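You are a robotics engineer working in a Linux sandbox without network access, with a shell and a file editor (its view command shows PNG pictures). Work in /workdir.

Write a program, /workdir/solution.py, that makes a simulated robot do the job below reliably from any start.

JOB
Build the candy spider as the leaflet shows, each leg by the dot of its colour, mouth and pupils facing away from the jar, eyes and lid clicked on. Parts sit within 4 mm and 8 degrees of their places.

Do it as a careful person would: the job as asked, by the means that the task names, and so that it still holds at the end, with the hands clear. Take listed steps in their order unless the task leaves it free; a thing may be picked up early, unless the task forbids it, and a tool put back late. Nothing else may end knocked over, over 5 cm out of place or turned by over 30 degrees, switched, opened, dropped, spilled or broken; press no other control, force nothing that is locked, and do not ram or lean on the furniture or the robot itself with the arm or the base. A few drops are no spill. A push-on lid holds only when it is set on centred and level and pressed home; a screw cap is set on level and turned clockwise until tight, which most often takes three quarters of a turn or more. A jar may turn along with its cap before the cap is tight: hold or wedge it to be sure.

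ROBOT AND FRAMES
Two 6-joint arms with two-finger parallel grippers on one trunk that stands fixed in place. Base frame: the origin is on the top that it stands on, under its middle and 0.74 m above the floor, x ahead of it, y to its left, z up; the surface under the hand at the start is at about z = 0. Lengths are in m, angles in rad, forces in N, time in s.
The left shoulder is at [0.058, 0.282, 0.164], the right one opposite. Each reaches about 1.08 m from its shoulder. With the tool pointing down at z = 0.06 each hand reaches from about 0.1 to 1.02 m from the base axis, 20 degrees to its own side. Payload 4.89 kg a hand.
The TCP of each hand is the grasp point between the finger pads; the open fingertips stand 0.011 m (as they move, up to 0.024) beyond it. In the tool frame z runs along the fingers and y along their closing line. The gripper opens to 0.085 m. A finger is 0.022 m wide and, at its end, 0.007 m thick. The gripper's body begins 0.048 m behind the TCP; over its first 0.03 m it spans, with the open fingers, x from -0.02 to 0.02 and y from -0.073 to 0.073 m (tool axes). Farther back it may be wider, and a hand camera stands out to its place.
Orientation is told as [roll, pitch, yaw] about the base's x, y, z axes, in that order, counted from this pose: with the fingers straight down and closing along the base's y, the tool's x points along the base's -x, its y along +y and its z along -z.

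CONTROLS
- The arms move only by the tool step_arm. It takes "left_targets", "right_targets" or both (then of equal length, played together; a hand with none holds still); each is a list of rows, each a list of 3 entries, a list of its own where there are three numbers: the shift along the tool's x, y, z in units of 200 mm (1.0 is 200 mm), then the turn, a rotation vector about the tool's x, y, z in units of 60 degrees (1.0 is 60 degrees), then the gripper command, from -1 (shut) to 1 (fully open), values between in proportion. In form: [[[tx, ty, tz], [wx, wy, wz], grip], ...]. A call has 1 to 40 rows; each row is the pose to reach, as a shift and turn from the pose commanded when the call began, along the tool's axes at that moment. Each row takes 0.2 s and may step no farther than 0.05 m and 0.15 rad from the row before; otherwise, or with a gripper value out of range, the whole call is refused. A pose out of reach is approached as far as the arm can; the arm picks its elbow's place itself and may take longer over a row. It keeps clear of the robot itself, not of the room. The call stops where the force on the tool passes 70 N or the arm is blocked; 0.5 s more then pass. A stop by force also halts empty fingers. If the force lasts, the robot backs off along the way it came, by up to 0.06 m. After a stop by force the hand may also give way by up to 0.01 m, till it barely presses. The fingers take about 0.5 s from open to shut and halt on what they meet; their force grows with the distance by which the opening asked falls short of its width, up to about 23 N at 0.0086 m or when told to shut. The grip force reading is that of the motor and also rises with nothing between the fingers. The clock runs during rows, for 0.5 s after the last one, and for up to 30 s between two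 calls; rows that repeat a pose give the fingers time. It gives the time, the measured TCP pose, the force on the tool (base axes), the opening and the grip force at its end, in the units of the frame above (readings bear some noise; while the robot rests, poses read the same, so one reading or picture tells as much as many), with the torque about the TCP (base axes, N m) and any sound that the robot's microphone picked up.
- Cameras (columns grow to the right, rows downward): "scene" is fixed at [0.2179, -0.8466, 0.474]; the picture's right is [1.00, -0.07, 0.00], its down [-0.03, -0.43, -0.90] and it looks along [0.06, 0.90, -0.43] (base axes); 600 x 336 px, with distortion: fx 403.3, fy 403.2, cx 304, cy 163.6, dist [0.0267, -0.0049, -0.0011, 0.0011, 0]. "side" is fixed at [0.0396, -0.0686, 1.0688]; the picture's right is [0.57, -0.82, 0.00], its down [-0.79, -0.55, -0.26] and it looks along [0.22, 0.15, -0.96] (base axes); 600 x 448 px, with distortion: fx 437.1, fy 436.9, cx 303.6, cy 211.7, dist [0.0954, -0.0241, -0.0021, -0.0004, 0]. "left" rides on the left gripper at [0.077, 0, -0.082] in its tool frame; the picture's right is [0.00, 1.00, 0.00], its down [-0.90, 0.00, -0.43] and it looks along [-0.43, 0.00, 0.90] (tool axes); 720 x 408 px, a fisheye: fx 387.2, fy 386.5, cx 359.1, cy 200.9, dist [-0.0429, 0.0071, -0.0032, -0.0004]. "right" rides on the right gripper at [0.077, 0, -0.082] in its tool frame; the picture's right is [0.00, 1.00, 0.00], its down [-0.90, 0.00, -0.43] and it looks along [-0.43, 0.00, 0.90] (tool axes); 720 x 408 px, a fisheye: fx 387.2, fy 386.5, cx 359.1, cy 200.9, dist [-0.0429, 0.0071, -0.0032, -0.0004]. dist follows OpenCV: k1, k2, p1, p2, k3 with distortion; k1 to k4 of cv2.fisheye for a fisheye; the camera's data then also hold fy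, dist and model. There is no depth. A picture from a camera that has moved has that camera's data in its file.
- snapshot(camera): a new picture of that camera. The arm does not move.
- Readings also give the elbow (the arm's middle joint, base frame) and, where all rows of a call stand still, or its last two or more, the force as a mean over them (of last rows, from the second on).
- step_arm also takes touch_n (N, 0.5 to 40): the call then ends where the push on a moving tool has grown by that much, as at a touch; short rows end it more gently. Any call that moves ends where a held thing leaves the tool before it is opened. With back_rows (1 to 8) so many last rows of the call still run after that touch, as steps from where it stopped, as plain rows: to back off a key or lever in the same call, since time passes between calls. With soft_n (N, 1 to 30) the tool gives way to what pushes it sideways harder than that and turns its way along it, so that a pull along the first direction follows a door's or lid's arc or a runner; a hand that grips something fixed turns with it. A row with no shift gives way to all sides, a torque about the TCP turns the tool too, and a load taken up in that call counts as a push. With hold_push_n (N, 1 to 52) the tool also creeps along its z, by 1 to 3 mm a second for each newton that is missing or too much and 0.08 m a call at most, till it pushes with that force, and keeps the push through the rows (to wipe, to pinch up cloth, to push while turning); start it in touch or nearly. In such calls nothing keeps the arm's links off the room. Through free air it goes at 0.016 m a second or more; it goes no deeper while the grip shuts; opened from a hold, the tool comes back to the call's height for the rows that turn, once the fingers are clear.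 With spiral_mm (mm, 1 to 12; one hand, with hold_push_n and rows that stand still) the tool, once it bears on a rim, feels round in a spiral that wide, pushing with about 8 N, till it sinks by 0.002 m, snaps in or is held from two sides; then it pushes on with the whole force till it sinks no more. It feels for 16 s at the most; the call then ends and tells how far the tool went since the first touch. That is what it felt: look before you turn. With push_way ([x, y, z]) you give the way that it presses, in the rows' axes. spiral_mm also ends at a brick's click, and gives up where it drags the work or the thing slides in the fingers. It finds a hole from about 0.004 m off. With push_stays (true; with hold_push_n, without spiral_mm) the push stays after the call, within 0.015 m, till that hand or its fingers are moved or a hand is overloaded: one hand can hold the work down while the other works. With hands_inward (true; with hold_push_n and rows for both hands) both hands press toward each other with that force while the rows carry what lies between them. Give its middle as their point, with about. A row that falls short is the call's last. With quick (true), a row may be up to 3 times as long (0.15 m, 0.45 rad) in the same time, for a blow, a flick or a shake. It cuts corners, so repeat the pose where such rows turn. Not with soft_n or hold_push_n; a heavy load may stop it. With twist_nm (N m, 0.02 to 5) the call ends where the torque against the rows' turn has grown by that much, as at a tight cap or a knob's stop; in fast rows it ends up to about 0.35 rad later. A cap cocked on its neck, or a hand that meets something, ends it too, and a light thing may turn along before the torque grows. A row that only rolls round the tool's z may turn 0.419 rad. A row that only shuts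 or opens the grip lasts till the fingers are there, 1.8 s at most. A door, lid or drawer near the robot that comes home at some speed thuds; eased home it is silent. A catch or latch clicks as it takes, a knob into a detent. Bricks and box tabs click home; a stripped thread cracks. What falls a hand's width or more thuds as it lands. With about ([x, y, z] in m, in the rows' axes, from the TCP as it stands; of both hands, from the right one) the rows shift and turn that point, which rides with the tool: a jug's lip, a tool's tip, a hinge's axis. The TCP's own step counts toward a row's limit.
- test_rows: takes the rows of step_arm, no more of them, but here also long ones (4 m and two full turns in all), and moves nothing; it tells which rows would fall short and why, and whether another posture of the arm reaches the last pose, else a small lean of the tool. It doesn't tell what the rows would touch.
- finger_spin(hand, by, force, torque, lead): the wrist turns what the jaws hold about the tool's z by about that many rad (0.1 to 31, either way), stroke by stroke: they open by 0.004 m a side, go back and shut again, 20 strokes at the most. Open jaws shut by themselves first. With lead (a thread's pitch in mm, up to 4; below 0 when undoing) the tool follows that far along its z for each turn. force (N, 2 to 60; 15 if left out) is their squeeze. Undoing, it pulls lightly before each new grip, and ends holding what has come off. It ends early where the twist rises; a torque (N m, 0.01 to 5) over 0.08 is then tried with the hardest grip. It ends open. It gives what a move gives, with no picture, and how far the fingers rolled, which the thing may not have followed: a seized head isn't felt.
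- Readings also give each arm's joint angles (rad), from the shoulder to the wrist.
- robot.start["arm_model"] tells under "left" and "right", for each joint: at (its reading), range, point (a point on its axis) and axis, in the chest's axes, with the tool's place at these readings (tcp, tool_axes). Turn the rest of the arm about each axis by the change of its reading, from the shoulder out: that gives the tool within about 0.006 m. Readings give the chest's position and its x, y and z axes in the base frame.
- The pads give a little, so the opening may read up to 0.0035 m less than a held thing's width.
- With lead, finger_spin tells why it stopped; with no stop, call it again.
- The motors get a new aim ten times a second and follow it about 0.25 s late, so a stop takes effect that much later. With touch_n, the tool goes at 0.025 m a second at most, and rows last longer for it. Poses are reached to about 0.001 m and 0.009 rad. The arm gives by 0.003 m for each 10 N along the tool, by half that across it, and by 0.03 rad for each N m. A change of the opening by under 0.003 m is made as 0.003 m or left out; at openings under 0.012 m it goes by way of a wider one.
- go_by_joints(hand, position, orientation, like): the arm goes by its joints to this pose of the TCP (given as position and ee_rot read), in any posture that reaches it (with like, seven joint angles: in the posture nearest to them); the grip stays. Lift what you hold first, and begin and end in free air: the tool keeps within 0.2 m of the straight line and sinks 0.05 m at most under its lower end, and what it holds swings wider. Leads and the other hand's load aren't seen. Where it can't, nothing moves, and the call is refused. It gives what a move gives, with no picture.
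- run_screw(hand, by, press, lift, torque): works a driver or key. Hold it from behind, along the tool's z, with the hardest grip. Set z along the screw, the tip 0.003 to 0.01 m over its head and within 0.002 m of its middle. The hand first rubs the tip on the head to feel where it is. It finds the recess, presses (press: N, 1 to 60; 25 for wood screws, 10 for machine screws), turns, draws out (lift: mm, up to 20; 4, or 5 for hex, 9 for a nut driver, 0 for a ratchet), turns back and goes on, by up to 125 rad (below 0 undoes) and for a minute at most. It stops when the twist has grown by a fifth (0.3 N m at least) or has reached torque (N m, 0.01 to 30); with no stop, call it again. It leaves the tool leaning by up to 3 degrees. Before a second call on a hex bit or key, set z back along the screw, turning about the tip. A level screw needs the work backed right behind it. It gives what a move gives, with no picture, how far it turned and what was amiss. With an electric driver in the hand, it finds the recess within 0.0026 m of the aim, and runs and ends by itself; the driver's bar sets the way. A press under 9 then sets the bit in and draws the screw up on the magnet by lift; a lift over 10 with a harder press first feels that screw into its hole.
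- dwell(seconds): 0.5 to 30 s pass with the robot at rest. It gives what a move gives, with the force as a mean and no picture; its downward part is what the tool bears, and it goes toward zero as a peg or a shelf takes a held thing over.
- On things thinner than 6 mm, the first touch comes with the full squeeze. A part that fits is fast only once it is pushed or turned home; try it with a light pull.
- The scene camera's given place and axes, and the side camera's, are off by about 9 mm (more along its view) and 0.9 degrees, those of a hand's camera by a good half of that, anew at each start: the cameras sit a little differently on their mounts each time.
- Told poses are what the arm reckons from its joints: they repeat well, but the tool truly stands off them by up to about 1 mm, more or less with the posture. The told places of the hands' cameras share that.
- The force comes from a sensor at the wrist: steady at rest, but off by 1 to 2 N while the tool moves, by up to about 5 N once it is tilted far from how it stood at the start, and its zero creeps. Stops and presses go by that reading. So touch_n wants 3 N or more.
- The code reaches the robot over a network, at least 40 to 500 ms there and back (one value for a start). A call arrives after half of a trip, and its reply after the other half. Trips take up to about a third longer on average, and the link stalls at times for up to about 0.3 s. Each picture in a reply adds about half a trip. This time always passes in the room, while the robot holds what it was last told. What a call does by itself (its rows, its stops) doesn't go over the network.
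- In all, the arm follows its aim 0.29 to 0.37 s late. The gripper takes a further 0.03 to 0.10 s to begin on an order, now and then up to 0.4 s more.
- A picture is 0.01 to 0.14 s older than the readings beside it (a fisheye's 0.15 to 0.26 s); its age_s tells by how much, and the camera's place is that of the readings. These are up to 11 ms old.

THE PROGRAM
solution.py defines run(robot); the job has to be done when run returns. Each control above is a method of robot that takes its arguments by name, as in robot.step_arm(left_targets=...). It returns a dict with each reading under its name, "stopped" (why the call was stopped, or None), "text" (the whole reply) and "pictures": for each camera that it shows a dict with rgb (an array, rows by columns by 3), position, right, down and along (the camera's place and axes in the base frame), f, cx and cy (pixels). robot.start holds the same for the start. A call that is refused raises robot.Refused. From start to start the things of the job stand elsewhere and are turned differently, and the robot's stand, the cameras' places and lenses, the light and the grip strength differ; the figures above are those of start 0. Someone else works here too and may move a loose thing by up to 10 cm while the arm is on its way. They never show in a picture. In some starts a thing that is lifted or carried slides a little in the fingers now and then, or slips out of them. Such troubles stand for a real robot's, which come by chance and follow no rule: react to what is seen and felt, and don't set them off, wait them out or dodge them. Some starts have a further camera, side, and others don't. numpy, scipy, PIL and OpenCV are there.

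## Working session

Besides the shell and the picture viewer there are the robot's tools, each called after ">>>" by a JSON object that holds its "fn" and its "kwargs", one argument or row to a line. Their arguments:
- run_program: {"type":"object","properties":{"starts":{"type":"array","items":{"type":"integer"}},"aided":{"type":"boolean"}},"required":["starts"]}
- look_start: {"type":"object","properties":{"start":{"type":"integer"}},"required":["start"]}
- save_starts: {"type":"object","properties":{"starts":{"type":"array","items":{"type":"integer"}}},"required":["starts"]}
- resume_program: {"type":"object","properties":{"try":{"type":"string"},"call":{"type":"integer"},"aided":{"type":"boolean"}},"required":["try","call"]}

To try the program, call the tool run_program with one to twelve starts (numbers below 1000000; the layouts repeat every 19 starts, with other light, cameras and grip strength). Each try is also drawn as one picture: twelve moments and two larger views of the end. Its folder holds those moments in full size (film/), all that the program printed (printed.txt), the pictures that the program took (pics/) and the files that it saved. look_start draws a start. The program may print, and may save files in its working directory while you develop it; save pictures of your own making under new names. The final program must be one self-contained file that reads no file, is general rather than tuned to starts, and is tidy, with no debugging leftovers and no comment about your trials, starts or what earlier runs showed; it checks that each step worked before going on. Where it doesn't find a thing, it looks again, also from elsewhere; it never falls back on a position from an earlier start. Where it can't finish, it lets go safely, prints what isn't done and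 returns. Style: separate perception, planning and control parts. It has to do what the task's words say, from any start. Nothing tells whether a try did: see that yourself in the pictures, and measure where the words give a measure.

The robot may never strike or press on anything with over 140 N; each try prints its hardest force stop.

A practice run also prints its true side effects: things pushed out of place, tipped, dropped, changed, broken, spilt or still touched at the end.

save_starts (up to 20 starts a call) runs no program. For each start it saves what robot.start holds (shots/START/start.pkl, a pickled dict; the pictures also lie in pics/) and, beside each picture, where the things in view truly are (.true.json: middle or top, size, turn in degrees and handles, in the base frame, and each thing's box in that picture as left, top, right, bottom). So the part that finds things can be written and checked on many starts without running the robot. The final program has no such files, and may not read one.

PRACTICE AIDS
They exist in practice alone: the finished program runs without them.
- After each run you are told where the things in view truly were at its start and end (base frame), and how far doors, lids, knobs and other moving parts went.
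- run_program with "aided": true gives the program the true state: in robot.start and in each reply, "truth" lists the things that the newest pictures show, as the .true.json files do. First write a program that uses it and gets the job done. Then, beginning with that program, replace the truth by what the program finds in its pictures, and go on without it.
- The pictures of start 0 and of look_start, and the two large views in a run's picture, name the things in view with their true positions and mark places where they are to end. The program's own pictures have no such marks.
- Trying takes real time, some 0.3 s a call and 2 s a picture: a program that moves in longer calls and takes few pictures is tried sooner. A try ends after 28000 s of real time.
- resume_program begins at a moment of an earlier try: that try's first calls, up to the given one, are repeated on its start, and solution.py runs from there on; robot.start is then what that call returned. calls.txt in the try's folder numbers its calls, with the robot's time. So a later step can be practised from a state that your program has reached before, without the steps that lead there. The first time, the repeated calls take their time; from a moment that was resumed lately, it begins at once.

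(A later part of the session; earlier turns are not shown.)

```bash
cd /workdir && cat dev/data.py dev/t_loc.py dev/det.py dev/dims.py && cat dev/exp_phys1.py | head -150 && ls runs && head -40 layouts.txt
```

```text
import glob,pickle,sys; sys.path.insert(0,'/workdir/dev')
from spider import *
from view import sheet,grid,gam
np.set_printoptions(linewidth=200,suppress=True,precision=4)
SETS={int(d.split('start')[1]):d for d in sorted(glob.glob('/workdir/runs/01[23]_start*'))}
def load_views(path):
    cams={'left':Camera(),'right':Camera()}; out=[]
    for e in pickle.load(open(path+'/log.pkl','rb')):
        if 'pic' not in e: continue
        pic=dict(e['pic']); pic['rgb']=cv2.imdecode(pic['rgb'],1)
        v=View(pic,cams[e['side']],e['tool'],[(gripper_model(round(w/MM),T is e['tool']),T) for T,w in ((e['tool'],e['width']),e['other'])])
        v.tag,v.side,v.truth,v.entry=e['tag'],e['side'],e['truth'],e; out.append(v)
    balance_colours([v for v in out if v.tag=="over"])
    return out
KINDS={'spider body':BODY,'globe jar':JAR,'cobweb lid':LID,'spider head':HEAD,'googly eye':EYE,'short spider leg':LEGS[ORANGE],'long spider leg':LEGS[PURPLE]}
def truth_things(V):
    seen={}
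    for v in V:
        for t in v.truth:
            if t['name'] in KINDS: seen[(t['name'],round(t['centre'][0],2),round(t['centre'][1],2))]=t
    out=[]
    for t in seen.values():
        k=KINDS[t['name']]; A=rot(Z*np.radians(t['yaw']+(90 if k is BODY else 0 if 'leg' in k.name else -90)))
        th=Thing(k,pose(A,np.array(t['centre'])-A@k.model.middle)); th.t=t; out.append(th)
    return out
def calibrated(s):
    V=load_views(SETS[s]); M=pickle.load(open('/workdir/dev/mounts.pkl','rb'))[s]
    for v in V: v.camera.mount=M[v.side]
    return V
def overlay(v,model,T,r=None,size=300,solids=()):
    c=v.project(apply(T,model.middle)); r=r or int(1.15*model.radius*387/norm(v.pose[:3,3]-apply(T,model.middle))); k=size/(2*r)
    M=np.array([[k,0,(r-c[0])*k],[0,k,(r-c[1])*k]]); im=cv2.warpAffine(gam(v.rgb,0.8),M,(size,size),flags=cv2.INTER_CUBIC)
    o=Outline(v,model,T,solids,3); off,tr=o.match(np.zeros(len(o.points)),1.0)
    for p,t in zip(o.pixels@M[:,:2].T+M[:,2],tr): cv2.circle(im,tuple(p.round().astype(int)),1,(0,255,0) if t>0.4 else (255,0,0),-1)
    return im
from data import *; import time,sys
ims=[];lab=[]; rng=np.random.default_rng(1)
names=sys.argv[1].split(',')
for s in SETS:
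    V=calibrated(s); T=truth_things(V)
    body=[t for t in T if t.kind is BODY][0]; board=shifted(body.pose,-Z*body.pose[2,3]); sc=Scene(); sc.board=board
    fixed=[(m,board) for m in STANDS]
    for tag in sorted({v.tag for v in V if isinstance(v.tag,tuple) and v.tag[0] in names}):
        vs=[v for v in V if v.tag==tag]; th=min(T,key=lambda t:norm(t.middle-tag[1]))
        solids=fixed+[(t.kind.model,t.pose) for t in T if t is not th]
        t0=time.time(); place=th.middle+rng.uniform(-1,1,3)*0.005
        floors=sorted({float(sc.floor(place,m)) for m in (-0.015,0.015)})
        F=locate(th.kind,place,0.008,vs,solids,floors); f=F[0]
        d=(apply(f.pose,th.kind.model.middle)-th.middle)*1000; r=np.degrees(rotvec(f.pose[:3,:3]@th.pose[:3,:3].T))
        print(s,tag[0],d.round(1),'yaw',r[2].round(1) if not th.t['tilt'] and not th.kind.model.round else '-','tilt',np.degrees(tilt_of(f.pose)).round(1),th.t['tilt'],[(round(np.degrees(tilt_of(f.pose))),round(np.degrees(gap(f.pose,F[0].pose)[1])),round(float(f.support),2),round(float(f.colour),2)) for f in F[:5]],round(time.time()-t0,1),flush=True)
        if th.t['tilt']:
            for v in (vs+vs)[:4]: ims.append(overlay(v,th.kind.model,f.pose,size=330,solids=solids)); lab.append(tag[0])
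sheet(ims,4,'loc_'+names[0],1,lab)
from data import *; import time
from scipy.ndimage import maximum_filter
CUES={'body':(DARK,0.028,0.06),'jar':(GREEN,0.04,0.027),'lid':(DARK,0.012,0.023),'head':(PURPLE,0.03,0.024),'eye':(WHITE,0.015,0.011),
'orange leg':(ORANGE,0.012,0.011),'purple leg':(PURPLE,0.012,0.011)}
def cue(view,colour):
    if colour==WHITE:
        return 2*view.image[...,2]*ramp(view.image[...,1]/(view.image[...,0]+0.01),0.75,0.9)*ramp(view.image[...,1]/(view.image[...,2]+0.01),0.6,0.75)
    if colour==GREEN: return np.minimum(6*cv2.GaussianBlur(view.likeness(GREEN),(0,0),5),1)
    return view.likeness(colour)
def sightings(kind,views,solids,count):
    colour,height,radius=CUES[kind.name]; step=radius/4
    grid=table_grid((0.0,0.7),(-0.64,0.62),height,step)
    total=np.zeros(grid.shape[:2]); weight=np.zeros(grid.shape[:2])
    for view in views:
        px=view.project(grid); free=view.uncovered(solids); image=cv2.GaussianBlur(cue(view,colour),(0,0),1.5)
        d=norm(grid-view.pose[:3,3]); size=(radius*view.focal[0]/d)[...,None]
        inner,outer=(np.sort([sample(image,px+size*sc*heading(a)[:2]) for a in circle(10)],axis=0) for sc in (0.55,1.5))
        w=sample(cv2.blur(free,(15,15)),px)**4*view.shows(px)*(0.35/d)**4
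        total+=w*(inner[3:7].mean(0)-outer[-3]); weight+=w
    score=cv2.GaussianBlur(total/(weight+0.15),(0,0),1)
    peaks=(score==maximum_filter(score,7))&(score>0)
    order=np.argsort(-score[peaks])[:count]
    return grid[peaks][order],score[peaks][order],score
if __name__=='__main__':
  for s in SETS:
    V=calibrated(s); T=truth_things(V); o=[v for v in V if v.tag=='over']
    body=[t for t in T if t.kind is BODY][0]; board=shifted(body.pose,-Z*body.pose[2,3])
    fixed=[(m,board) for m in STANDS+[LEAFLET]]
    line=f'{s}: '; t0=time.time()
    for k in (BODY,JAR,LID,HEAD,EYE):
        solids=[] if k is BODY else fixed+[(t.kind.model,t.pose) for t in T if t.kind is BODY or 'leg' in t.kind.name]
        P,S,_=sightings(k,o,solids,12)
        hit=[i for i,p in enumerate(P) if any(norm((p-t.middle)[:2])<(0.05 if k is BODY else 0.025) for t in T if t.kind is k)]
        miss=[i for i in range(len(P)) if i not in hit]
        line+=f'{k.name} {[(i,round(float(S[i]),2)) for i in hit]} x{S[miss[0]] if miss else 0:.2f} {P[miss[0]][:2].round(2) if miss and S[miss[0]]>0.1 else ""}| '
    print(line,round(time.time()-t0,1))
from data import *; import time, sys
DATA={}
def gather(name):
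    out=[]
    for s in SETS:
        V=calibrated(s); T=truth_things(V)
        body=[t for t in T if t.kind is BODY][0]; board=shifted(body.pose,-Z*body.pose[2,3])
        fixed=[(m,board) for m in STANDS]
        if name=='body':
            for side in SIDES: out.append((body.pose,[v for v in V if v.tag=='cal' and v.side==side][::2],[(t.kind.model,t.pose) for t in T if t is not body]))
            continue
        for tag in sorted({v.tag for v in V if isinstance(v.tag,tuple) and v.tag[0]==name}):
            vs=[v for v in V if v.tag==tag]; th=min(T,key=lambda t:norm(t.middle-tag[1]))
            if th.t['tilt']: continue
            P=th.pose.copy()
            if 'leg' in name: P[:3,3]=apply(board,[-0.09,0.184*np.sign(tag[1][1]),0.026])
            elif name=='head': P[2,3]=round(th.t['foot_top_z'][0]/0.006)*0.006+0.015
            else: P[2,3]=round(th.t['foot_top_z'][0]/0.006)*0.006
            out.append((P,vs,fixed+[(t.kind.model,t.pose) for t in T if t is not th]))
    return out
def fit_dims(name,make,p0,rounds=4,free=(0,1,5),prior=1.0):
    D=gather(name); keys=list(p0); x=np.array([p0[k] for k in keys],float); x0=x.copy(); poses=[d[0] for d in D]
    for it in range(rounds):
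        model=Model(make(dict(zip(keys,x)))); M=[]; sup=[]
        for i,(P,vs,solids) in enumerate(D):
            sl=np.array([1e-5]*6); sl[list(free)]=[0.7*MM if j<3 else 0.02 for j in free]
            if free: poses[i]=fit_edges(model,P,vs,solids,sl).pose
            for v in vs:
                o=Outline(v,model,poses[i],solids,6); 
                if not len(o.points): continue
                off,tr=o.match(np.zeros(len(o.points)),3.0 if it<1 else 1.5); off,tr=o.match(off,1.0); sup.append(tr.mean())
                M.append((v,poses[i],o.pieces,o.normals,((o.pixels*o.normals).sum(1)+off),np.sqrt(tr)))
        def res(x):
            pcs=make(dict(zip(keys,x))); r=[]
            allc=np.vstack([c for c,_ in pcs])*MM; own=np.concatenate([[j]*len(c) for j,(c,_) in enumerate(pcs)])
            for v,P,pieces,n,d,w in M:
                px=v.project(apply(P,allc)); s=np.where(pieces[:,None]==own,n@px.T,-1e9).max(1); r.append((s-d)*w)
            return np.concatenate(r+[(x-x0)*prior])
        x=least_squares(res,x,loss='soft_l1',f_scale=0.5,max_nfev=6,diff_step=None,x_scale=1).x
        print(name,it,'support',np.mean(sup).round(3),'rms',res(x).std().round(2),{k:round(float(a),2) for k,a in zip(keys,x)},flush=True)
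    return model,D,poses
def leg(colour):
    def make(p):
        J=[np.array([0,0,p['z0']]),np.array([p['ku'],0,p['kz']]),np.array([p['bu'],0,p['bz']]),np.array([p['fu'],0,p['fz']])]
        pcs=[(box((-3.7,-3.7,-15),(3.7,3.7,0)),DARK),(lathe([(p['cr'],0),(p['cr'],p['ch']),(p['cr']*.75,p['ch']+p['cd']*.66),(p['cr']*.3,p['ch']+p['cd']*.95)],sides=16),DARK),
          (lathe([(p['kr']-.6,-p['kw']),(p['kr'],.6-p['kw']),(p['kr'],p['kw']-.6),(p['kr']-.6,p['kw'])],J[1],Y),colour),(ball(J[3],p['r2']),colour),(ball(J[2],p['r1']),colour)]
        for i,(a,b) in enumerate(zip(J,J[1:])):
            u=unit(b-a); m=a+(b-a)*p[f'm{i}']/40; h=p['h']*u; r=p[f'r{i}']
            pcs+=[(rod(a,m-h,r),colour),(rod(m+h,b,r),colour),(rod(m-h,m+h,r+p['e']),DARK)]
        return pcs
    return make
if __name__=='__main__':
    base=dict(z0=12,cr=6,ch=12,cd=5.8,kr=10.3,kw=6,r0=4.7,r1=4.7,r2=4.7,e=0.2,h=2.8,m0=22,m1=21,m2=22)
    if sys.argv[1]=='o': fit_dims('orange leg',leg(ORANGE),dict(base,ku=28,kz=47,bu=57,bz=18.5,fu=71,fz=-15.5),free=(0,5))
    if sys.argv[1]=='p': fit_dims('purple leg',leg(PURPLE),dict(base,ku=37,kz=59.6,bu=73.5,bz=23,fu=90.8,fz=-15.8),free=(0,5))
import numpy as np, cv2, pickle, time
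from scipy.spatial.transform import Rotation as Rot
from scipy.optimize import least_squares
np.set_printoptions(linewidth=200,suppress=True,precision=4)
X, Y, Z = np.eye(3)
DOWN = np.diag([-1.0, 1.0, -1.0])
def rot(v): return Rot.from_rotvec(v).as_matrix()
def rotvec(R): return Rot.from_matrix(R).as_rotvec()
def pose(R=None, p=(0,0,0)):
    T=np.eye(4); T[:3,3]=p
    if R is not None: T[:3,:3]=R
    return T
def inv(T): return pose(T[:3,:3].T, -T[:3,:3].T@T[:3,3])
def apply(T,P): return np.asarray(P)@T[:3,:3].T+T[:3,3]
def down(yaw=0.0, lean=0.0): return rot(Z*yaw)@rot(-Y*lean)@DOWN
MOUNT = pose(rot([-0.3485,-0.3488,1.5432]), [0.0769,0,-0.0814])
def twist(x): return pose(rot(x[3:6]), x[:3])
class View:
    def __init__(s, pic, tool, mount, width, side):
        s.rgb=pic['rgb']; s.f=np.array([pic['f'],pic['fy']]); s.c=np.array([pic['cx'],pic['cy']]); s.k=np.array(pic['dist'])
        s.tool=tool; s.width=width; s.side=side; s.place(mount)
    def place(s, mount):
        T=s.tool@mount; s.R,s.p=T[:3,:3],T[:3,3]; return s
    def project(s, P):
        q = (np.asarray(P) - s.p) @ s.R
        r = np.hypot(q[...,0], q[...,1]) + 1e-12; t = np.arctan2(r, q[...,2]); t2=t*t
        d = t*(1+t2*(s.k[0]+t2*(s.k[1]+t2*(s.k[2]+t2*s.k[3]))))
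        return q[...,:2]*(d/r)[...,None]*s.f + s.c
    def rays(s, uv):
        m = (np.asarray(uv,float)-s.c)/s.f; d = np.hypot(m[...,0],m[...,1])+1e-12; t=d.copy()
        for _ in range(8):
            t2=t*t; t = d/(1+t2*(s.k[0]+t2*(s.k[1]+t2*(s.k[2]+t2*s.k[3]))))
        q = np.concatenate([m*(np.sin(t)/d)[...,None], np.cos(t)[...,None]], -1)
        return q @ s.R.T
    def on_plane(s, uv, z):
        r = s.rays(uv); return s.p + r*((z-s.p[2])/r[...,2])[...,None]
    def ortho(s, centre, ax, ay, nx, ny, res):
        i,j = np.meshgrid((np.arange(nx)-(nx-1)/2)*res, (np.arange(ny)-(ny-1)/2)*res)
        uv = s.project(np.array(centre)+i[...,None]*np.array(ax)+j[...,None]*np.array(ay)).astype(np.float32)
        return cv2.remap(s.rgb, uv[...,0], uv[...,1], cv2.INTER_CUBIC)
LOG=[]
class Hand:
    def __init__(s, robot, side):
        s.robot,s.side=robot,side; s.mount=MOUNT.copy(); s.take(robot.start); s.opening=min(s.width,0.085)
    def take(s,r):
        s.r=r; k=s.side+'_'
        s.T=pose(Rot.from_euler('xyz',r[k+'ee_rot']).as_matrix()@DOWN, r[k+'position'])
        s.width=r[k+'grip_width']; s.F=np.array(r[k+'ft_force']); s.M=np.array(r[k+'torque']); s.q=np.array(r[k+'joint angles'])
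    @property
    def p(s): return s.T[:3,3].copy()
    @property
    def R(s): return s.T[:3,:3].copy()
    def rows(s,T,v=0.045,w=0.14):
        D=inv(s.T)@T; d,rv=D[:3,3],rotvec(D[:3,:3]); g=s.opening/0.0425-1
        n=int(max(1,np.ceil(np.linalg.norm(d)/v),np.ceil(np.linalg.norm(rv)/w)))
        return [[list(d*(i/n)/0.2), list(rv*(i/n)/(np.pi/3)), g] for i in range(1,n+1)]
    def send(s,rows,**kw):
        r=s.robot.step_arm(**{s.side+'_targets':rows},**kw); s.take(r)
        extra=[l for l in r['text'].split('\n') if not l.startswith(('left_','right_','left joints','right joints','chest','time','stopped'))]
        print('%s t=%.1f'%(s.side,r['time']),s.p,r[s.side+'_ee_rot'],'F',s.F,'M',s.M,'w',s.width,r[s.side+'_gripper_force'],r['stopped'] or '',extra or '',kw or '')
        return r
    def go(s,p=None,R=None,hold=0,v=0.045,**kw):
        T=pose(s.R if R is None else R, s.p if p is None else p)
        rows=s.rows(T,v); r=s.send(rows+[rows[-1]]*hold,**kw)
        e=np.linalg.norm(s.p-T[:3,3])
        if e>0.004 and not kw: print('   SHORT',T[:3,3])
        return r
    def exact(s,p,R=None):
        R=s.R if R is None else R
        s.go(p,R)
        for _ in range(3):
            if np.linalg.norm(s.p-p)<0.00025 and np.linalg.norm(rotvec(s.R.T@R))<0.004: break
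            s.go(p,R)
    def shift(s,d,**kw): return s.go(s.p+np.array(d),**kw)
    def grip(s,w):
        s.opening=w; return s.go(hold=1)
    def look(s,tag=''):
        r=s.robot.snapshot(camera=s.side); v=View(r['pictures'][s.side],s.T,s.mount,s.width,s.side)
        LOG.append(dict(tag=tag,pic=r['pictures'][s.side],tool=s.T,width=s.width,side=s.side,truth=r.get('truth'),mount=s.mount,other=s.other.T if hasattr(s,'other') else None))
        return v
    def view_pose(s,target,dist,yaw=0.0,tilt=0.4456):
        R=down(yaw,tilt-0.4456); C=R@MOUNT[:3,:3]
        return np.array(target)-C[:,2]*dist-R@MOUNT[:3,3], R
    def view(s,target,dist,yaw=0.0,tilt=0.4456,tag=''):
        s.go(*s.view_pose(target,dist,yaw,tilt),hold=1); return s.look(tag)
ANG=np.radians([39,73,107,141,-141,-107,-73,-39]); U=np.stack([np.cos(ANG),np.sin(ANG),0*ANG],1)
DOTS=U*0.0255; DOTCOL='poop'*2
def dots(v,Tb):
    im=v.rgb.astype(np.float32); sc={'o':im[...,0]-im[...,2],'p':im[...,2]-im[...,1]}
    found=[]
    for name,score in sc.items():
        n,lab,st,ce=cv2.connectedComponentsWithStats((score>(60 if name=='o' else 16)).astype(np.uint8))
        for i in range(1,n):
            if not 12<st[i,4]<500: continue
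            if np.linalg.norm(v.on_plane(ce[i],0.028)-Tb[:3,3])>0.042: continue
            x0,y0,w,h=st[i,:4]; sl=np.s_[y0-3:y0+h+3,x0-3:x0+w+3]; c=score[sl]
            if c.size==0: continue
            bg=np.median(np.r_[c[0],c[-1],c[:,0],c[:,-1]]); wgt=np.clip((c-bg)/(np.percentile(c,90)-bg)*1.6-0.3,0,1); yy,xx=np.mgrid[sl]
            found.append(np.array([(wgt*xx).sum(),(wgt*yy).sum()])/wgt.sum())
    if len(found)!=8: print('dots',len(found)); return None
    uv=np.array(found); P=v.on_plane(uv,0.028); P=P-P.mean(0)+Tb[:3,3]
    return uv[[np.argmin(np.linalg.norm(P-q,axis=1)) for q in apply(Tb,DOTS)]]
def calibrate(h,Tb):
    c=Tb[:3,3]; obs=[]; sg=1 if h.side=='left' else -1
    for off,d,yaw,tilt in (((0,0.11,0),0.24,0,0.3),((0,-0.11,0),0.24,0,0.3),((0.04,0,0),0.17,0,0.3),((-0.04,0,0),0.3,0,0.75),((0.04,0,0),0.2,1.57,0.7),((-0.04,0,0),0.2,1.57,0.2),((0,0,0),0.22,0,0.45),((0.04,0,0),0.2,-1.57,0.7),((-0.04,0,0),0.2,-1.57,0.2)):
        v=h.view(c+off,d,yaw,tilt,'cal'); uv=dots(v,Tb)
        if uv is not None: obs.append((v,uv))
    def res(x):
        P=apply(pose(rot(Z*x[9]),x[6:9]),DOTS); m=MOUNT@twist(x[:6])
        return np.concatenate([(v.place(m).project(P)-uv).ravel() for v,uv in obs])
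    f=least_squares(res,np.r_[np.zeros(6),c,0],x_scale=0.001); x=f.x
    h.mount=MOUNT@twist(x[:6]); cov=np.linalg.inv(f.jac.T@f.jac)*0.25**2*8
    print('CAL',h.side,x[:3]*1000,np.degrees(x[3:6]),x[6:9]*1000,np.degrees(x[9]),'rms',res(x).std(),np.round(np.sqrt(np.diag(cov))*np.r_[[1e3]*3,[57]*3,[1e3]*3,57],2))
    h.go(c+[0,0,0.22],down())
    return pose(rot(Z*x[9]),x[6:9])
def truth(robot,name): return [t for t in robot.start['truth'] if t['name']==name]
def dump(): pickle.dump(LOG,open('log.pkl','wb'))
def run(robot):
    L,R=Hand(robot,'left'),Hand(robot,'right'); L.other=R; R.other=L
    try: go(robot,L,R)
    finally: dump()
def tru(h,name):
    h.look(); print('TRUTH',[(t['centre'],t['yaw'],t['tilt']) for t in LOG[-1]['truth'] if t['name'] in name])
def go(robot,L,R):
    L.mount=MOUNT@twist(np.r_[np.array([0.6218,5.7357,3.7112])/1000,np.radians([-0.4891,-0.4147,0.2585])])
    R.mount=MOUNT@twist(np.r_[np.array([-0.512,-1.9337,-2.3114])/1000,np.radians([-0.5207,0.1289,-0.5564])])
    L.go([0.40,0.35,0.35]); R.go([0.35,-0.35,0.35])
    B=np.array([0.354,-0.0094,0.028])
    def pick(h,c,R_,w,up=0.2):
        c=np.array(c); h.go([c[0],c[1],up],R_); h.grip(w); h.go(c+[0,0,0.02],R_); h.go(c,R_,v=0.01); h.grip(0); T=h.T; h.shift([0,0,0.03],v=0.01); h.go([c[0],c[1],up]); return T
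    print('== jar')
    T=pick(R,[0.514,-0.291,0.06],down(0),0.08)
    J=B+[0.0785,0,0]; R.go([J[0],J[1],0.2],down(0)); R.go([J[0],J[1],0.054+0.028+0.004],down(0)); R.look('jar_hover')
    R.shift([0,0,-0.03],v=0.004,touch_n=5); tru(R,['globe jar','spider body']); R.grip(0.08); R.go([J[0],J[1],0.2]); tru(R,['globe jar','spider body'])
    print('== lid')
    T=pick(R,[0.338,-0.415,0.0305],down(0),0.065)
    R.go([J[0],J[1],0.2],down(0)); R.go([J[0],J[1],0.125],down(0)); R.look('lid_hover')
    R.shift([0,0,-0.03],v=0.004,touch_n=4); tru(R,['globe jar','cobweb lid'])
    for f in (10,15,20):
        R.go(hold=4,hold_push_n=f); tru(R,['globe jar','cobweb lid'])
    R.grip(0.065); R.go([J[0],J[1],0.2]); tru(R,['globe jar','cobweb lid','spider body'])
    print('== leg')
    T=pick(R,[0.264,-0.222,0.0865],down(-1.571),0.032)
    a=np.radians(-73); u=np.array([np.cos(a),np.sin(a),0]); c=B+u*(0.038+0.0278); c[2]=T[2,3]+0.002
    R.go([c[0],c[1],0.2],down(a))
    n=np.cross(Z,u)
    for off in (0*u,0.0007*u,0.0015*u,-0.0007*u,-0.0015*u,0.0007*n,0.0015*n,-0.0015*n,0.003*n):
        print('-- off',off)
        R.go(c+off+[0,0,0.03],down(a)); R.go(c+off+[0,0,0.019],down(a)); print('   err',(R.p-c)@u,(R.p-c)@n); R.shift([0,0,-0.022],v=0.004,touch_n=4); print('   depth left',R.p[2]-c[2]); tru(R,['spider body'])
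        if R.p[2]-c[2]>0.005 and np.linalg.norm(off)>0.002:
002_start11
003_start0
004_start1
005_start1
006_start1
007_start1
008_start1
009_start1
010_start2
011_start2
012_start11
012_start14
012_start4
013_start0
013_start12
013_start13
013_start15
013_start16
013_start3
013_start5
013_start8
013_start9
== 0 ['scene', 'right', 'left', 'side'] [0.4866, 0.2792, 0.3381] [0.5934, -0.1492, 0.306] [0.0, 0.0, 0.0] [0.0, 0.0, 0.0] [0.0002, 0.0, 0.164] [ 0.2179 -0.8466  0.474 ]
    candy spider leaflet [0.594, -0.01, 0.133] [0.42, 0.193, 0.265] -90.0 0 [0.0, 0.265] 
    cobweb lid [0.269, -0.36, 0.014] [0.046, 0.046, 0.015] -90.0 0 [0.006, 0.021] 
    globe jar [0.473, -0.291, 0.044] [0.058, 0.058, 0.076] 74.0 0 [0.006, 0.082] 
    googly eye [0.307, 0.376, 0.017] [0.022, 0.022, 0.022] 139.0 0 [0.006, 0.028] 
    googly eye [0.42, 0.363, 0.017] [0.022, 0.022, 0.022] 137.0 0 [0.006, 0.028] 
    long spider leg [0.214, 0.22, 0.051] [0.104, 0.014, 0.092] 90.0 0 [0.004, 0.097] 
    long spider leg [0.274, 0.22, 0.051] [0.104, 0.014, 0.092] 90.0 0 [0.004, 0.097] 
    long spider leg [0.334, 0.22, 0.051] [0.104, 0.014, 0.092] 90.0 0 [0.004, 0.097] 
    long spider leg [0.394, 0.22, 0.051] [0.104, 0.014, 0.092] 90.0 0 [0.004, 0.097] 
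    short spider leg [0.214, -0.23, 0.044] [0.084, 0.014, 0.079] -90.0 0 [0.004, 0.084] 
    short spider leg [0.274, -0.23, 0.044] [0.084, 0.014, 0.079] -90.0 0 [0.004, 0.084] 
    short spider leg [0.334, -0.23, 0.044] [0.084, 0.014, 0.079] -90.0 0 [0.004, 0.084] 
    short spider leg [0.394, -0.23, 0.044] [0.084, 0.014, 0.079] -90.0 0 [0.004, 0.084] 
    spider board [0.324, -0.01, 0.014] [0.86, 0.32, 0.028] -90.0 0 [0.0, 0.028] 
    spider body [0.318, -0.01, 0.017] [0.102, 0.207, 0.022] -90.0 0 [0.006, 0.028] 
    spider head [0.078, 0.231, 0.034] [0.048, 0.048, 0.068] 85.0 0 [0.0, 0.068] 
== 1 ['scene', 'right', 'left', 'side'] [0.5598, 0.2805, 0.3416] [0.6527, -0.1987, 0.2639] [0.0, 0.0, 0.0] [0.002, 0.002, 0.002] [0.0, 0.0001, 0.1642] [0.0996 0.8681 0.3538]
    candy spider leaflet [0.644, -0.01, 0.133] [0.42, 0.193, 0.265] -90.0 0 [0.0, 0.265] 
    cobweb lid [0.338, -0.415, 0.014] [0.046, 0.046, 0.015] 50.0 0 [0.006, 0.021] 
    globe jar [0.514, -0.291, 0.044] [0.058, 0.058, 0.076] 14.0 0 [0.006, 0.082] 
    googly eye [0.39, 0.412, 0.017] [0.022, 0.022, 0.022] 73.0 0 [0.006, 0.028] 
    googly eye [0.531, 0.327, 0.017] [0.022, 0.022, 0.022] 179.0 0 [0.006, 0.028] 
    long spider leg [0.264, 0.22, 0.051] [0.104, 0.014, 0.092] 90.0 0 [0.004, 0.097] 
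    long spider leg [0.324, 0.22, 0.051] [0.104, 0.014, 0.092] 90.0 0 [0.004, 0.097] 
    long spider leg [0.384, 0.22, 0.051] [0.104, 0.014, 0.092] 90.0 0 [0.004, 0.097] 
    long spider leg [0.444, 0.22, 0.051] [0.104, 0.014, 0.092] 90.0 0 [0.004, 0.097] 
    short spider leg [0.264, -0.23, 0.044] [0.084, 0.014, 0.079] -90.0 0 [0.004, 0.084] 
    short spider leg [0.324, -0.23, 0.044] [0.084, 0.014, 0.079] -90.0 0 [0.004, 0.084] 
    short spider leg [0.384, -0.23, 0.044] [0.084, 0.014, 0.079] -90.0 0 [0.004, 0.084] 
    short spider leg [0.444, -0.23, 0.044] [0.084, 0.014, 0.079] -90.0 0 [0.004, 0.084] 
    spider board [0.374, -0.01, 0.014] [0.86, 0.32, 0.028] -90.0 0 [0.0, 0.028] 
    spider body [0.368, -0.01, 0.017] [0.102, 0.207, 0.022] -90.0 0 [0.006, 0.028] 
    spider head [0.222, 0.32, 0.04] [0.048, 0.048, 0.068] 91.0 0 [0.006, 0.074] 
== 2 ['scene', 'right', 'left', 'side'] [0.5462, 0.1278, 0.3601] [0.5958, -0.4331, 0.3603] [0.0, 0.0, 0.0] [0.0, 0.0, 0.0] [-0.0, 0.0002, 0.1639] [0.4673 0.7056 0.5516]
    candy spider leaflet [0.594, -0.11, 0.133] [0.42, 0.193, 0.265] -90.0 0 [0.0, 0.265] 
    cobweb lid [0.242, -0.446, 0.014] [0.046, 0.046, 0.015] -143.0 0 [0.006, 0.021] 
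    globe jar [0.395, -0.496, 0.044] [0.058, 0.058, 0.076] 125.0 0 [0.006, 0.082] 
    googly eye [0.352, 0.208, 0.017] [0.022, 0.022, 0.022] -130.0 0 [0.006, 0.028] 
    googly eye [0.482, 0.159, 0.017] [0.022, 0.022, 0.022] 65.0 0 [0.006, 0.028] 
```

View /workdir/start0/pics/000_scene.png

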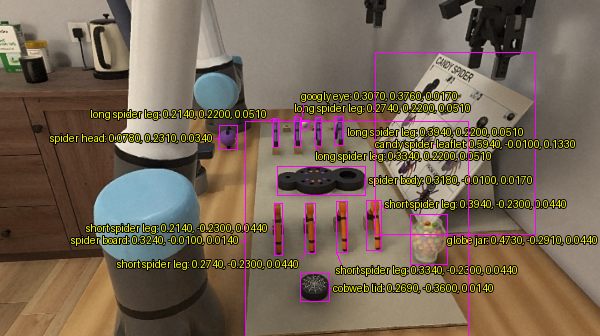

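View /workdir/start0/pics/000_side.png

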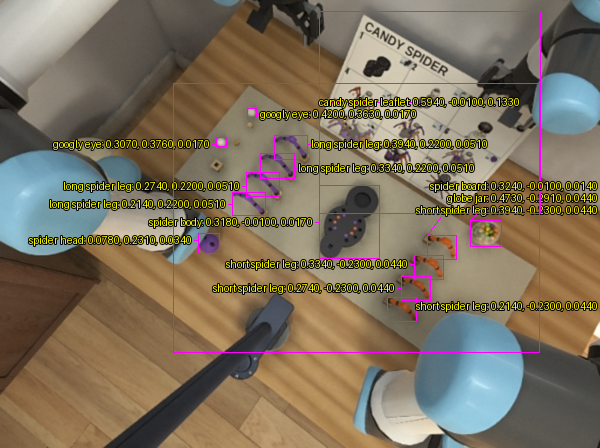

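```bash
cd /workdir && sed -n 150,200p dev/exp_phys1.py; cat dev/view.py; cat runs/007_start1/printed.txt | head -70
```

```text
        if R.p[2]-c[2]>0.005 and np.linalg.norm(off)>0.002:
            R.go(hold=2,hold_push_n=8,spiral_mm=4); print('   depth left',R.p[2]-c[2]); tru(R,['spider body','short spider leg'])
            break
        R.shift([0,0,0.01],v=0.01)
    R.grip(0.022); R.shift([0,0,0.08]); tru(R,['spider body','short spider leg'])
    R.go([0.35,-0.35,0.35],down())
import numpy as np, cv2, pickle
def sheet(ims, cols, name, scale=1.0, labels=None):
    out=[]
    for i,im in enumerate(ims):
        im=np.ascontiguousarray(im[:,:,::-1]) if im.ndim==3 else cv2.cvtColor(im,cv2.COLOR_GRAY2BGR)
        if scale!=1: im=cv2.resize(im,None,fx=scale,fy=scale,interpolation=cv2.INTER_AREA if scale<1 else cv2.INTER_CUBIC)
        cv2.putText(im,str(labels[i]) if labels else str(i),(4,16),0,0.55,(0,255,0),1,cv2.LINE_AA)
        out.append(im)
    h=max(i.shape[0] for i in out); w=max(i.shape[1] for i in out)
    out=[np.pad(i,((0,h-i.shape[0]),(0,w-i.shape[1]),(0,0))) for i in out]
    while len(out)%cols: out.append(np.zeros_like(out[0]))
    cv2.imwrite('/workdir/v/'+name+'.png',np.vstack([np.hstack(out[r:r+cols]) for r in range(0,len(out),cols)]))
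def load(p): return pickle.load(open(p,'rb'))
def grid(im,res,step=0.005,cx=0,cy=0):
    im=im.copy(); h,w=im.shape[:2]; ov=im.copy()
    for k in range(-60,61):
        x=int(round((w-1)/2+(k*step-cx)/res)); y=int(round((h-1)/2-(k*step-cy)/res)); col=(0,255,255) if k%2==0 else (0,120,255)
        cv2.line(ov,(x,0),(x,h),col,1); cv2.line(ov,(0,y),(w,y),col,1)
    im=cv2.addWeighted(im,0.8,ov,0.2,0)
    for k in range(-60,61,2):
        x=int(round((w-1)/2+(k*step-cx)/res)); y=int(round((h-1)/2-(k*step-cy)/res))
        cv2.putText(im,str(int(round(k*step*1000))),(x-8,h-4),0,0.4,(255,0,0),1); cv2.putText(im,str(int(round(k*step*1000))),(2,y+4),0,0.4,(255,0,0),1)
    return im
def gam(im,g=0.7): return (255*(im/255.)**g).astype(np.uint8)
left t=1.6 [0.3999 0.3497 0.3503] [-0.002, -0.004, 0.0] F [ 0.4 -0.1 -0.3] M [0.01 0.07 0.01] w 0.0852 0.0   
right t=4.1 [ 0.3494 -0.3496  0.35  ] [0.004, -0.002, 0.002] F [-0.1 -0.1 -0.2] M [ 0.   -0.01  0.01] w 0.0852 0.0   
left t=5.8 [0.4494 0.5002 0.2999] [-0.001, 0.006, 0.0] F [0.1 0.1 0. ] M [0.   0.01 0.02] w 0.0852 0.0   
right t=7.5 [ 0.3377 -0.4159  0.2009] [0.0, 0.006, 0.001] F [-0.1 -0.6 -0.6] M [0.09 0.01 0.02] w 0.0852 0.0   
right t=9.1 [ 0.3377 -0.4158  0.2008] [-0.002, 0.006, 0.001] F [-0.1 -0.7 -0.5] M [0.1  0.01 0.01] w 0.0652 0.2   
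right t=11.8 [ 0.3383 -0.4151  0.0298] [-0.002, 0.006, 0.001] F [-0.2 -0.5 -0.5] M [ 0.08 -0.03  0.  ] w 0.0652 0.0   
right t=14.3 [ 0.3382 -0.4152  0.0299] [-0.002, 0.004, 0.001] F [-0.2  0.  -0.1] M [ 0.02 -0.02 -0.01] w 0.0456 30.9   
right t=16.1 [ 0.3376 -0.4147  0.0594] [-0.002, 0.004, 0.001] F [-0.7 -0.5 -1.1] M [ 0.07 -0.09 -0.01] w 0.0456 30.7   
right t=17.8 [ 0.3387 -0.4146  0.1997] [-0.004, 0.004, 0.002] F [-0.3 -0.6 -0.8] M [ 0.09 -0.03  0.  ] w 0.0456 31.0   
right t=21.4 [ 0.4012 -0.0214  0.2009] [0.002, 0.002, 0.002] F [-0.7 -0.7 -0.4] M [ 0.1  -0.13  0.  ] w 0.0456 30.7   
left t=25.1 [0.4202 0.2504 0.2494] [0.003, -0.492, -1.573] F [ 0.4 -0.6 -1. ] M [-0.01  0.05 -0.03] w 0.0852 0.0   
left t=27.2 [0.4006 0.0702 0.2218] [-0.005, -1.056, -1.565] F [-0.6 -0.6 -1.7] M [-0.21 -0.05  0.08] w 0.0852 0.1   
right t=30.8 [ 0.3996 -0.019   0.2   ] [0.0, 0.002, 0.794] F [-0.6 -0.7 -0.4] M [ 0.09 -0.08 -0.01] w 0.0456 30.6   
right t=34.0 [ 0.4007 -0.02    0.1995] [0.901, -0.002, 0.004] F [-1.9  0.6  1.7] M [-0.25 -0.21 -0.2 ] w 0.0456 30.8   
right t=36.6 [ 0.3998 -0.0201  0.2006] [-0.005, -0.001, -0.002] F [-0.6 -0.4 -0.2] M [ 0.07 -0.11 -0.01] w 0.0456 30.8   
left t=38.5 [0.4197 0.2507 0.2496] [0.003, -0.506, -1.568] F [-0.2 -0.9 -0.9] M [ 0.02 -0.05  0.03] w 0.0852 0.0   
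left t=41.8 [0.4507 0.4995 0.3003] [-0.002, 0.0, -0.003] F [ 0.2 -0.4 -0.1] M [0.06 0.02 0.01] w 0.0852 0.0   
right t=44.7 [ 0.3372 -0.4146  0.1975] [0.003, 0.0, 0.0] F [-0.2 -0.4 -0.3] M [ 0.07 -0.03  0.  ] w 0.0456 30.6   
right t=46.4 [ 0.3381 -0.4155  0.0607] [0.0, 0.003, -0.002] F [-0.2  0.  -0.2] M [ 0.   -0.04  0.01] w 0.0456 30.3   
right t=47.5 [ 0.3385 -0.4156  0.0496] [0.0, 0.003, -0.002] F [-0.2 -0.1 -0.2] M [ 0.02 -0.04  0.02] w 0.0456 31.1   
right t=48.6 [ 0.3382 -0.4145  0.0496] [0.0, 0.003, 0.007] F [-0.7 -0.6 -0.3] M [ 0.1 -0.1  0. ] w 0.0456 30.2   
right t=49.7 [ 0.3384 -0.4156  0.0502] [-0.009, 0.007, 0.002] F [-0.2 -0.5 -0.3] M [ 0.08 -0.03  0.  ] w 0.0456 30.6   
right t=50.8 [ 0.3384 -0.4147  0.0494] [0.004, 0.002, 0.002] F [-0.6 -0.2 -0.5] M [ 0.04 -0.08 -0.01] w 0.0456 31.3   
right t=53.2 [ 0.3379 -0.4152  0.0299] [0.0, 0.004, 0.002] F [-0.7 -0.4 -0.3] M [ 0.05 -0.13  0.01] w 0.0456 31.1 stopped in row 6 (right hand): the force on the tool changed by as much as was asked; the commanded pose now lies on the row's line, as far along as the tool got  {'touch_n': 5}
right t=54.7 [ 0.3379 -0.4152  0.0299] [0.0, 0.004, 0.002] F [-0.8 -0.4 -0.1] M [ 0.07 -0.13  0.01] w 0.0652 0.0   
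right t=56.2 [ 0.3379 -0.4151  0.1302] [-0.002, 0.002, 0.002] F [-0.4 -0.5 -0.4] M [ 0.09 -0.07 -0.01] w 0.0652 0.1   
right t=58.0 [ 0.3383 -0.4156  0.2498] [-0.002, 0.002, 0.002] F [-0.6  0.  -0.6] M [ 0.   -0.09  0.  ] w 0.0652 0.1   
left t=59.1 [0.4493 0.5    0.3004] [0.0, 0.0, -0.005] F [-0.1 -0.7  0. ] M [ 0.09 -0.03  0.01] w 0.0852 0.1   
right t=61.0 [ 0.5139 -0.291   0.2003] [-0.003, 0.005, -0.007] F [-0.6 -0.3 -0.6] M [ 0.05 -0.1   0.01] w 0.0652 0.0   
right t=62.5 [ 0.5146 -0.291   0.2003] [0.0, 0.002, -0.007] F [-0.8 -0.4 -0.6] M [ 0.06 -0.12  0.  ] w 0.0804 0.0   
right t=65.0 [ 0.5142 -0.2906  0.0552] [0.0, 0.004, -0.007] F [-0.6 -0.4  0.1] M [ 0.07 -0.08  0.01] w 0.0804 0.1   
right t=67.5 [ 0.5143 -0.2907  0.0557] [0.0, 0.002, -0.007] F [-0.9  0.2  0.1] M [-0.01 -0.14 -0.01] w 0.0572 30.1   
right t=69.4 [ 0.5144 -0.2906  0.085 ] [0.0, 0.002, -0.007] F [-0.6 -0.5 -1.6] M [ 0.08 -0.09 -0.01] w 0.0572 30.3   
right t=70.9 [ 0.5137 -0.2918  0.2002] [0.0, 0.002, -0.007] F [-0.5 -0.4 -1.4] M [ 0.07 -0.1   0.  ] w 0.0572 30.7   
right t=73.2 [ 0.3993 -0.0198  0.2007] [0.0, 0.003, 0.002] F [-0.7 -0.8 -1.3] M [ 0.15 -0.13  0.  ] w 0.0572 30.7   
left t=76.8 [0.421  0.2497 0.2492] [0.001, -0.494, -1.567] F [ 0.4 -0.6 -1.4] M [-0.03  0.06 -0.03] w 0.0852 0.1   
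left t=78.9 [0.4004 0.091  0.2231] [0.005, -1.058, -1.574] F [-0.7 -1.1 -1.9] M [-0.22 -0.05  0.07] w 0.0852 0.0   
right t=81.6 [ 0.3996 -0.0202  0.2003] [-0.003, -0.001, 0.798] F [-0.5 -0.3 -1.3] M [ 0.06 -0.09  0.02] w 0.0572 30.8   
right t=85.4 [ 0.3998 -0.02    0.2001] [0.003, 0.0, -0.797] F [-0.1 -0.3 -1.3] M [ 0.04 -0.02 -0.01] w 0.0572 31.1   
right t=88.4 [ 0.4004 -0.0203  0.2002] [0.606, -0.004, -0.001] F [-1.4  0.  -0.2] M [-0.06 -0.19 -0.1 ] w 0.0572 30.4   
right t=90.7 [ 0.3999 -0.02    0.2004] [-0.003, 0.003, 0.003] F [-0.1 -0.3 -0.9] M [ 0.06 -0.02  0.01] w 0.0572 30.5   
left t=92.4 [0.4195 0.25   0.2504] [-0.005, -0.504, -1.564] F [-0.4 -1.1 -1.2] M [ 0.06 -0.07  0.01] w 0.0852 0.1   
left t=95.7 [0.4514 0.4997 0.3005] [0.004, -0.004, -0.005] F [ 0.1 -0.6 -0.4] M [0.08 0.01 0.01] w 0.0852 0.0   
right t=98.0 [ 0.514  -0.2919  0.1988] [0.0, 0.002, -0.005] F [-1.  -0.2 -1.4] M [ 0.03 -0.15  0.  ] w 0.0572 30.2   
right t=99.5 [ 0.514  -0.29    0.0862] [0.0, 0.003, -0.005] F [-0.4 -0.6 -1.1] M [ 0.1  -0.07  0.01] w 0.0572 30.6   
right t=100.6 [ 0.5143 -0.2909  0.075 ] [0.0, 0.003, -0.005] F [-0.7 -0.1 -1. ] M [ 0.02 -0.11  0.  ] w 0.0572 31.1   
right t=101.7 [ 0.5141 -0.2901  0.0759] [0.0, 0.003, -0.005] F [-0.6  0.2 -1.2] M [-0.03 -0.1   0.01] w 0.0572 30.2   
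right t=102.8 [ 0.5143 -0.2911  0.0756] [0.0, 0.003, -0.005] F [-0.8  0.  -1. ] M [ 0.   -0.12  0.  ] w 0.0572 30.7   
right t=103.9 [ 0.5142 -0.2911  0.0758] [0.002, -0.004, -0.012] F [-0.9 -0.7 -1.3] M [ 0.1  -0.13 -0.01] w 0.0572 31.0   
right t=106.0 [ 0.5141 -0.291   0.0555] [0.0, -0.002, -0.012] F [-1.  -0.5  1.6] M [ 0.02 -0.07 -0.01] w 0.0572 30.2   {'touch_n': 5}
right t=107.5 [ 0.5141 -0.291   0.0547] [0.0, -0.002, -0.012] F [-0.5 -0.3  0.1] M [ 0.02 -0.09  0.  ] w 0.0804 0.0   
right t=109.0 [ 0.5141 -0.291   0.1546] [0.0, -0.004, -0.012] F [-0.2 -0.2 -0.2] M [ 0.04 -0.02 -0.01] w 0.0804 0.1   
right t=110.8 [ 0.5139 -0.2911  0.2503] [-0.002, 0.002, -0.002] F [-0.5 -0.6 -0.4] M [ 0.09 -0.07 -0.02] w 0.0804 0.0   
left t=112.0 [0.4499 0.5003 0.3002] [0.003, 0.005, 0.002] F [ 0.3 -0.2 -0.2] M [0.03 0.05 0.02] w 0.0852 0.0   
right t=116.0 [0.5295 0.3237 0.2011] [0.005, -0.002, -0.002] F [-0.6 -0.6  0.1] M [ 0.1  -0.09  0.  ] w 0.0804 0.1  ['right hand out of reach, approached as far as the arm can: row 14 (row 14: joint 3 at its end (1 is at the shoulder); short by 0.004 m and 0.0 rad)'] 
right t=117.7 [0.5293 0.3238 0.201 ] [0.005, -0.002, -0.002] F [-0.6 -0.5  0.2] M [ 0.08 -0.08  0.  ] w 0.0456 0.1   
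right t=120.4 [0.5311 0.3271 0.0338] [0.003, -0.002, -0.002] F [-0.5 -0.5  0.1] M [ 0.08 -0.06 -0.01] w 0.0452 0.1   
right t=122.2 [0.5313 0.327  0.034 ] [0.005, -0.002, -0.002] F [-0.5 -0.5  0.3] M [ 0.08 -0.07 -0.01] w 0.022 30.8   
right t=124.1 [0.5311 0.3271 0.0644] [0.005, -0.002, -0.002] F [-0.4 -0.3 -0.4] M [ 0.04 -0.06 -0.02] w 0.022 30.1   
right t=125.9 [0.531  0.3254 0.1988] [0.009, -0.007, -0.002] F [-0.6 -0.7 -0.6] M [ 0.1  -0.08  0.  ] w 0.022 30.9   
right t=128.9 [ 0.4019 -0.0194  0.2028] [0.0, 0.005, 0.007] F [-0.6  0.3 -0.1] M [-0.02 -0.1   0.  ] w 0.022 30.5   
left t=132.6 [0.4198 0.2494 0.2502] [0.002, -0.503, -1.571] F [ 0.  -0.3 -1. ] M [-0.08 -0.02  0.01] w 0.0852 0.0   
left t=134.8 [0.3999 0.0411 0.2191] [0.002, -1.054, -1.569] F [-0.4 -0.3 -1.3] M [-0.21 -0.03  0.04] w 0.0852 0.0   
right t=136.8 [ 0.3998 -0.0196  0.1999] [-0.005, 0.004, 0.398] F [-0.5  0.   0. ] M [ 0.   -0.07  0.  ] w 0.022 30.5   
right t=139.4 [ 0.4002 -0.0206  0.1998] [0.002, -0.003, -0.396] F [-0.4  0.  -0.3] M [ 0.03 -0.07 -0.01] w 0.022 31.6   
right t=143.9 [ 0.3998 -0.0193  0.1999] [0.004, -0.002, 1.562] F [-0.4  0.  -0.4] M [ 0.   -0.05 -0.01] w 0.022 30.9   
right t=147.7 [ 0.3997 -0.0202  0.2005] [0.6, -0.003, 0.005] F [-1.3  0.4  0.9] M [-0.12 -0.19 -0.1 ] w 0.022 31.4   
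right t=149.9 [ 0.4002 -0.0198  0.2001] [1.101, -0.002, 0.0] F [-2.   0.7  2.4] M [-0.34 -0.17 -0.24] w 0.022 31.0   
right t=152.8 [ 0.3995 -0.02    0.2003] [-0.002, 0.002, -0.005] F [-0.4  0.   0. ] M [ 0.01 -0.05  0.  ] w 0.022 31.4   
left t=154.7 [0.4203 0.2494 0.2501] [-0.002, -0.506, -1.569] F [ 0.  -1.1 -1.3] M [ 0.03 -0.02 -0.01] w 0.0852 0.0   
```

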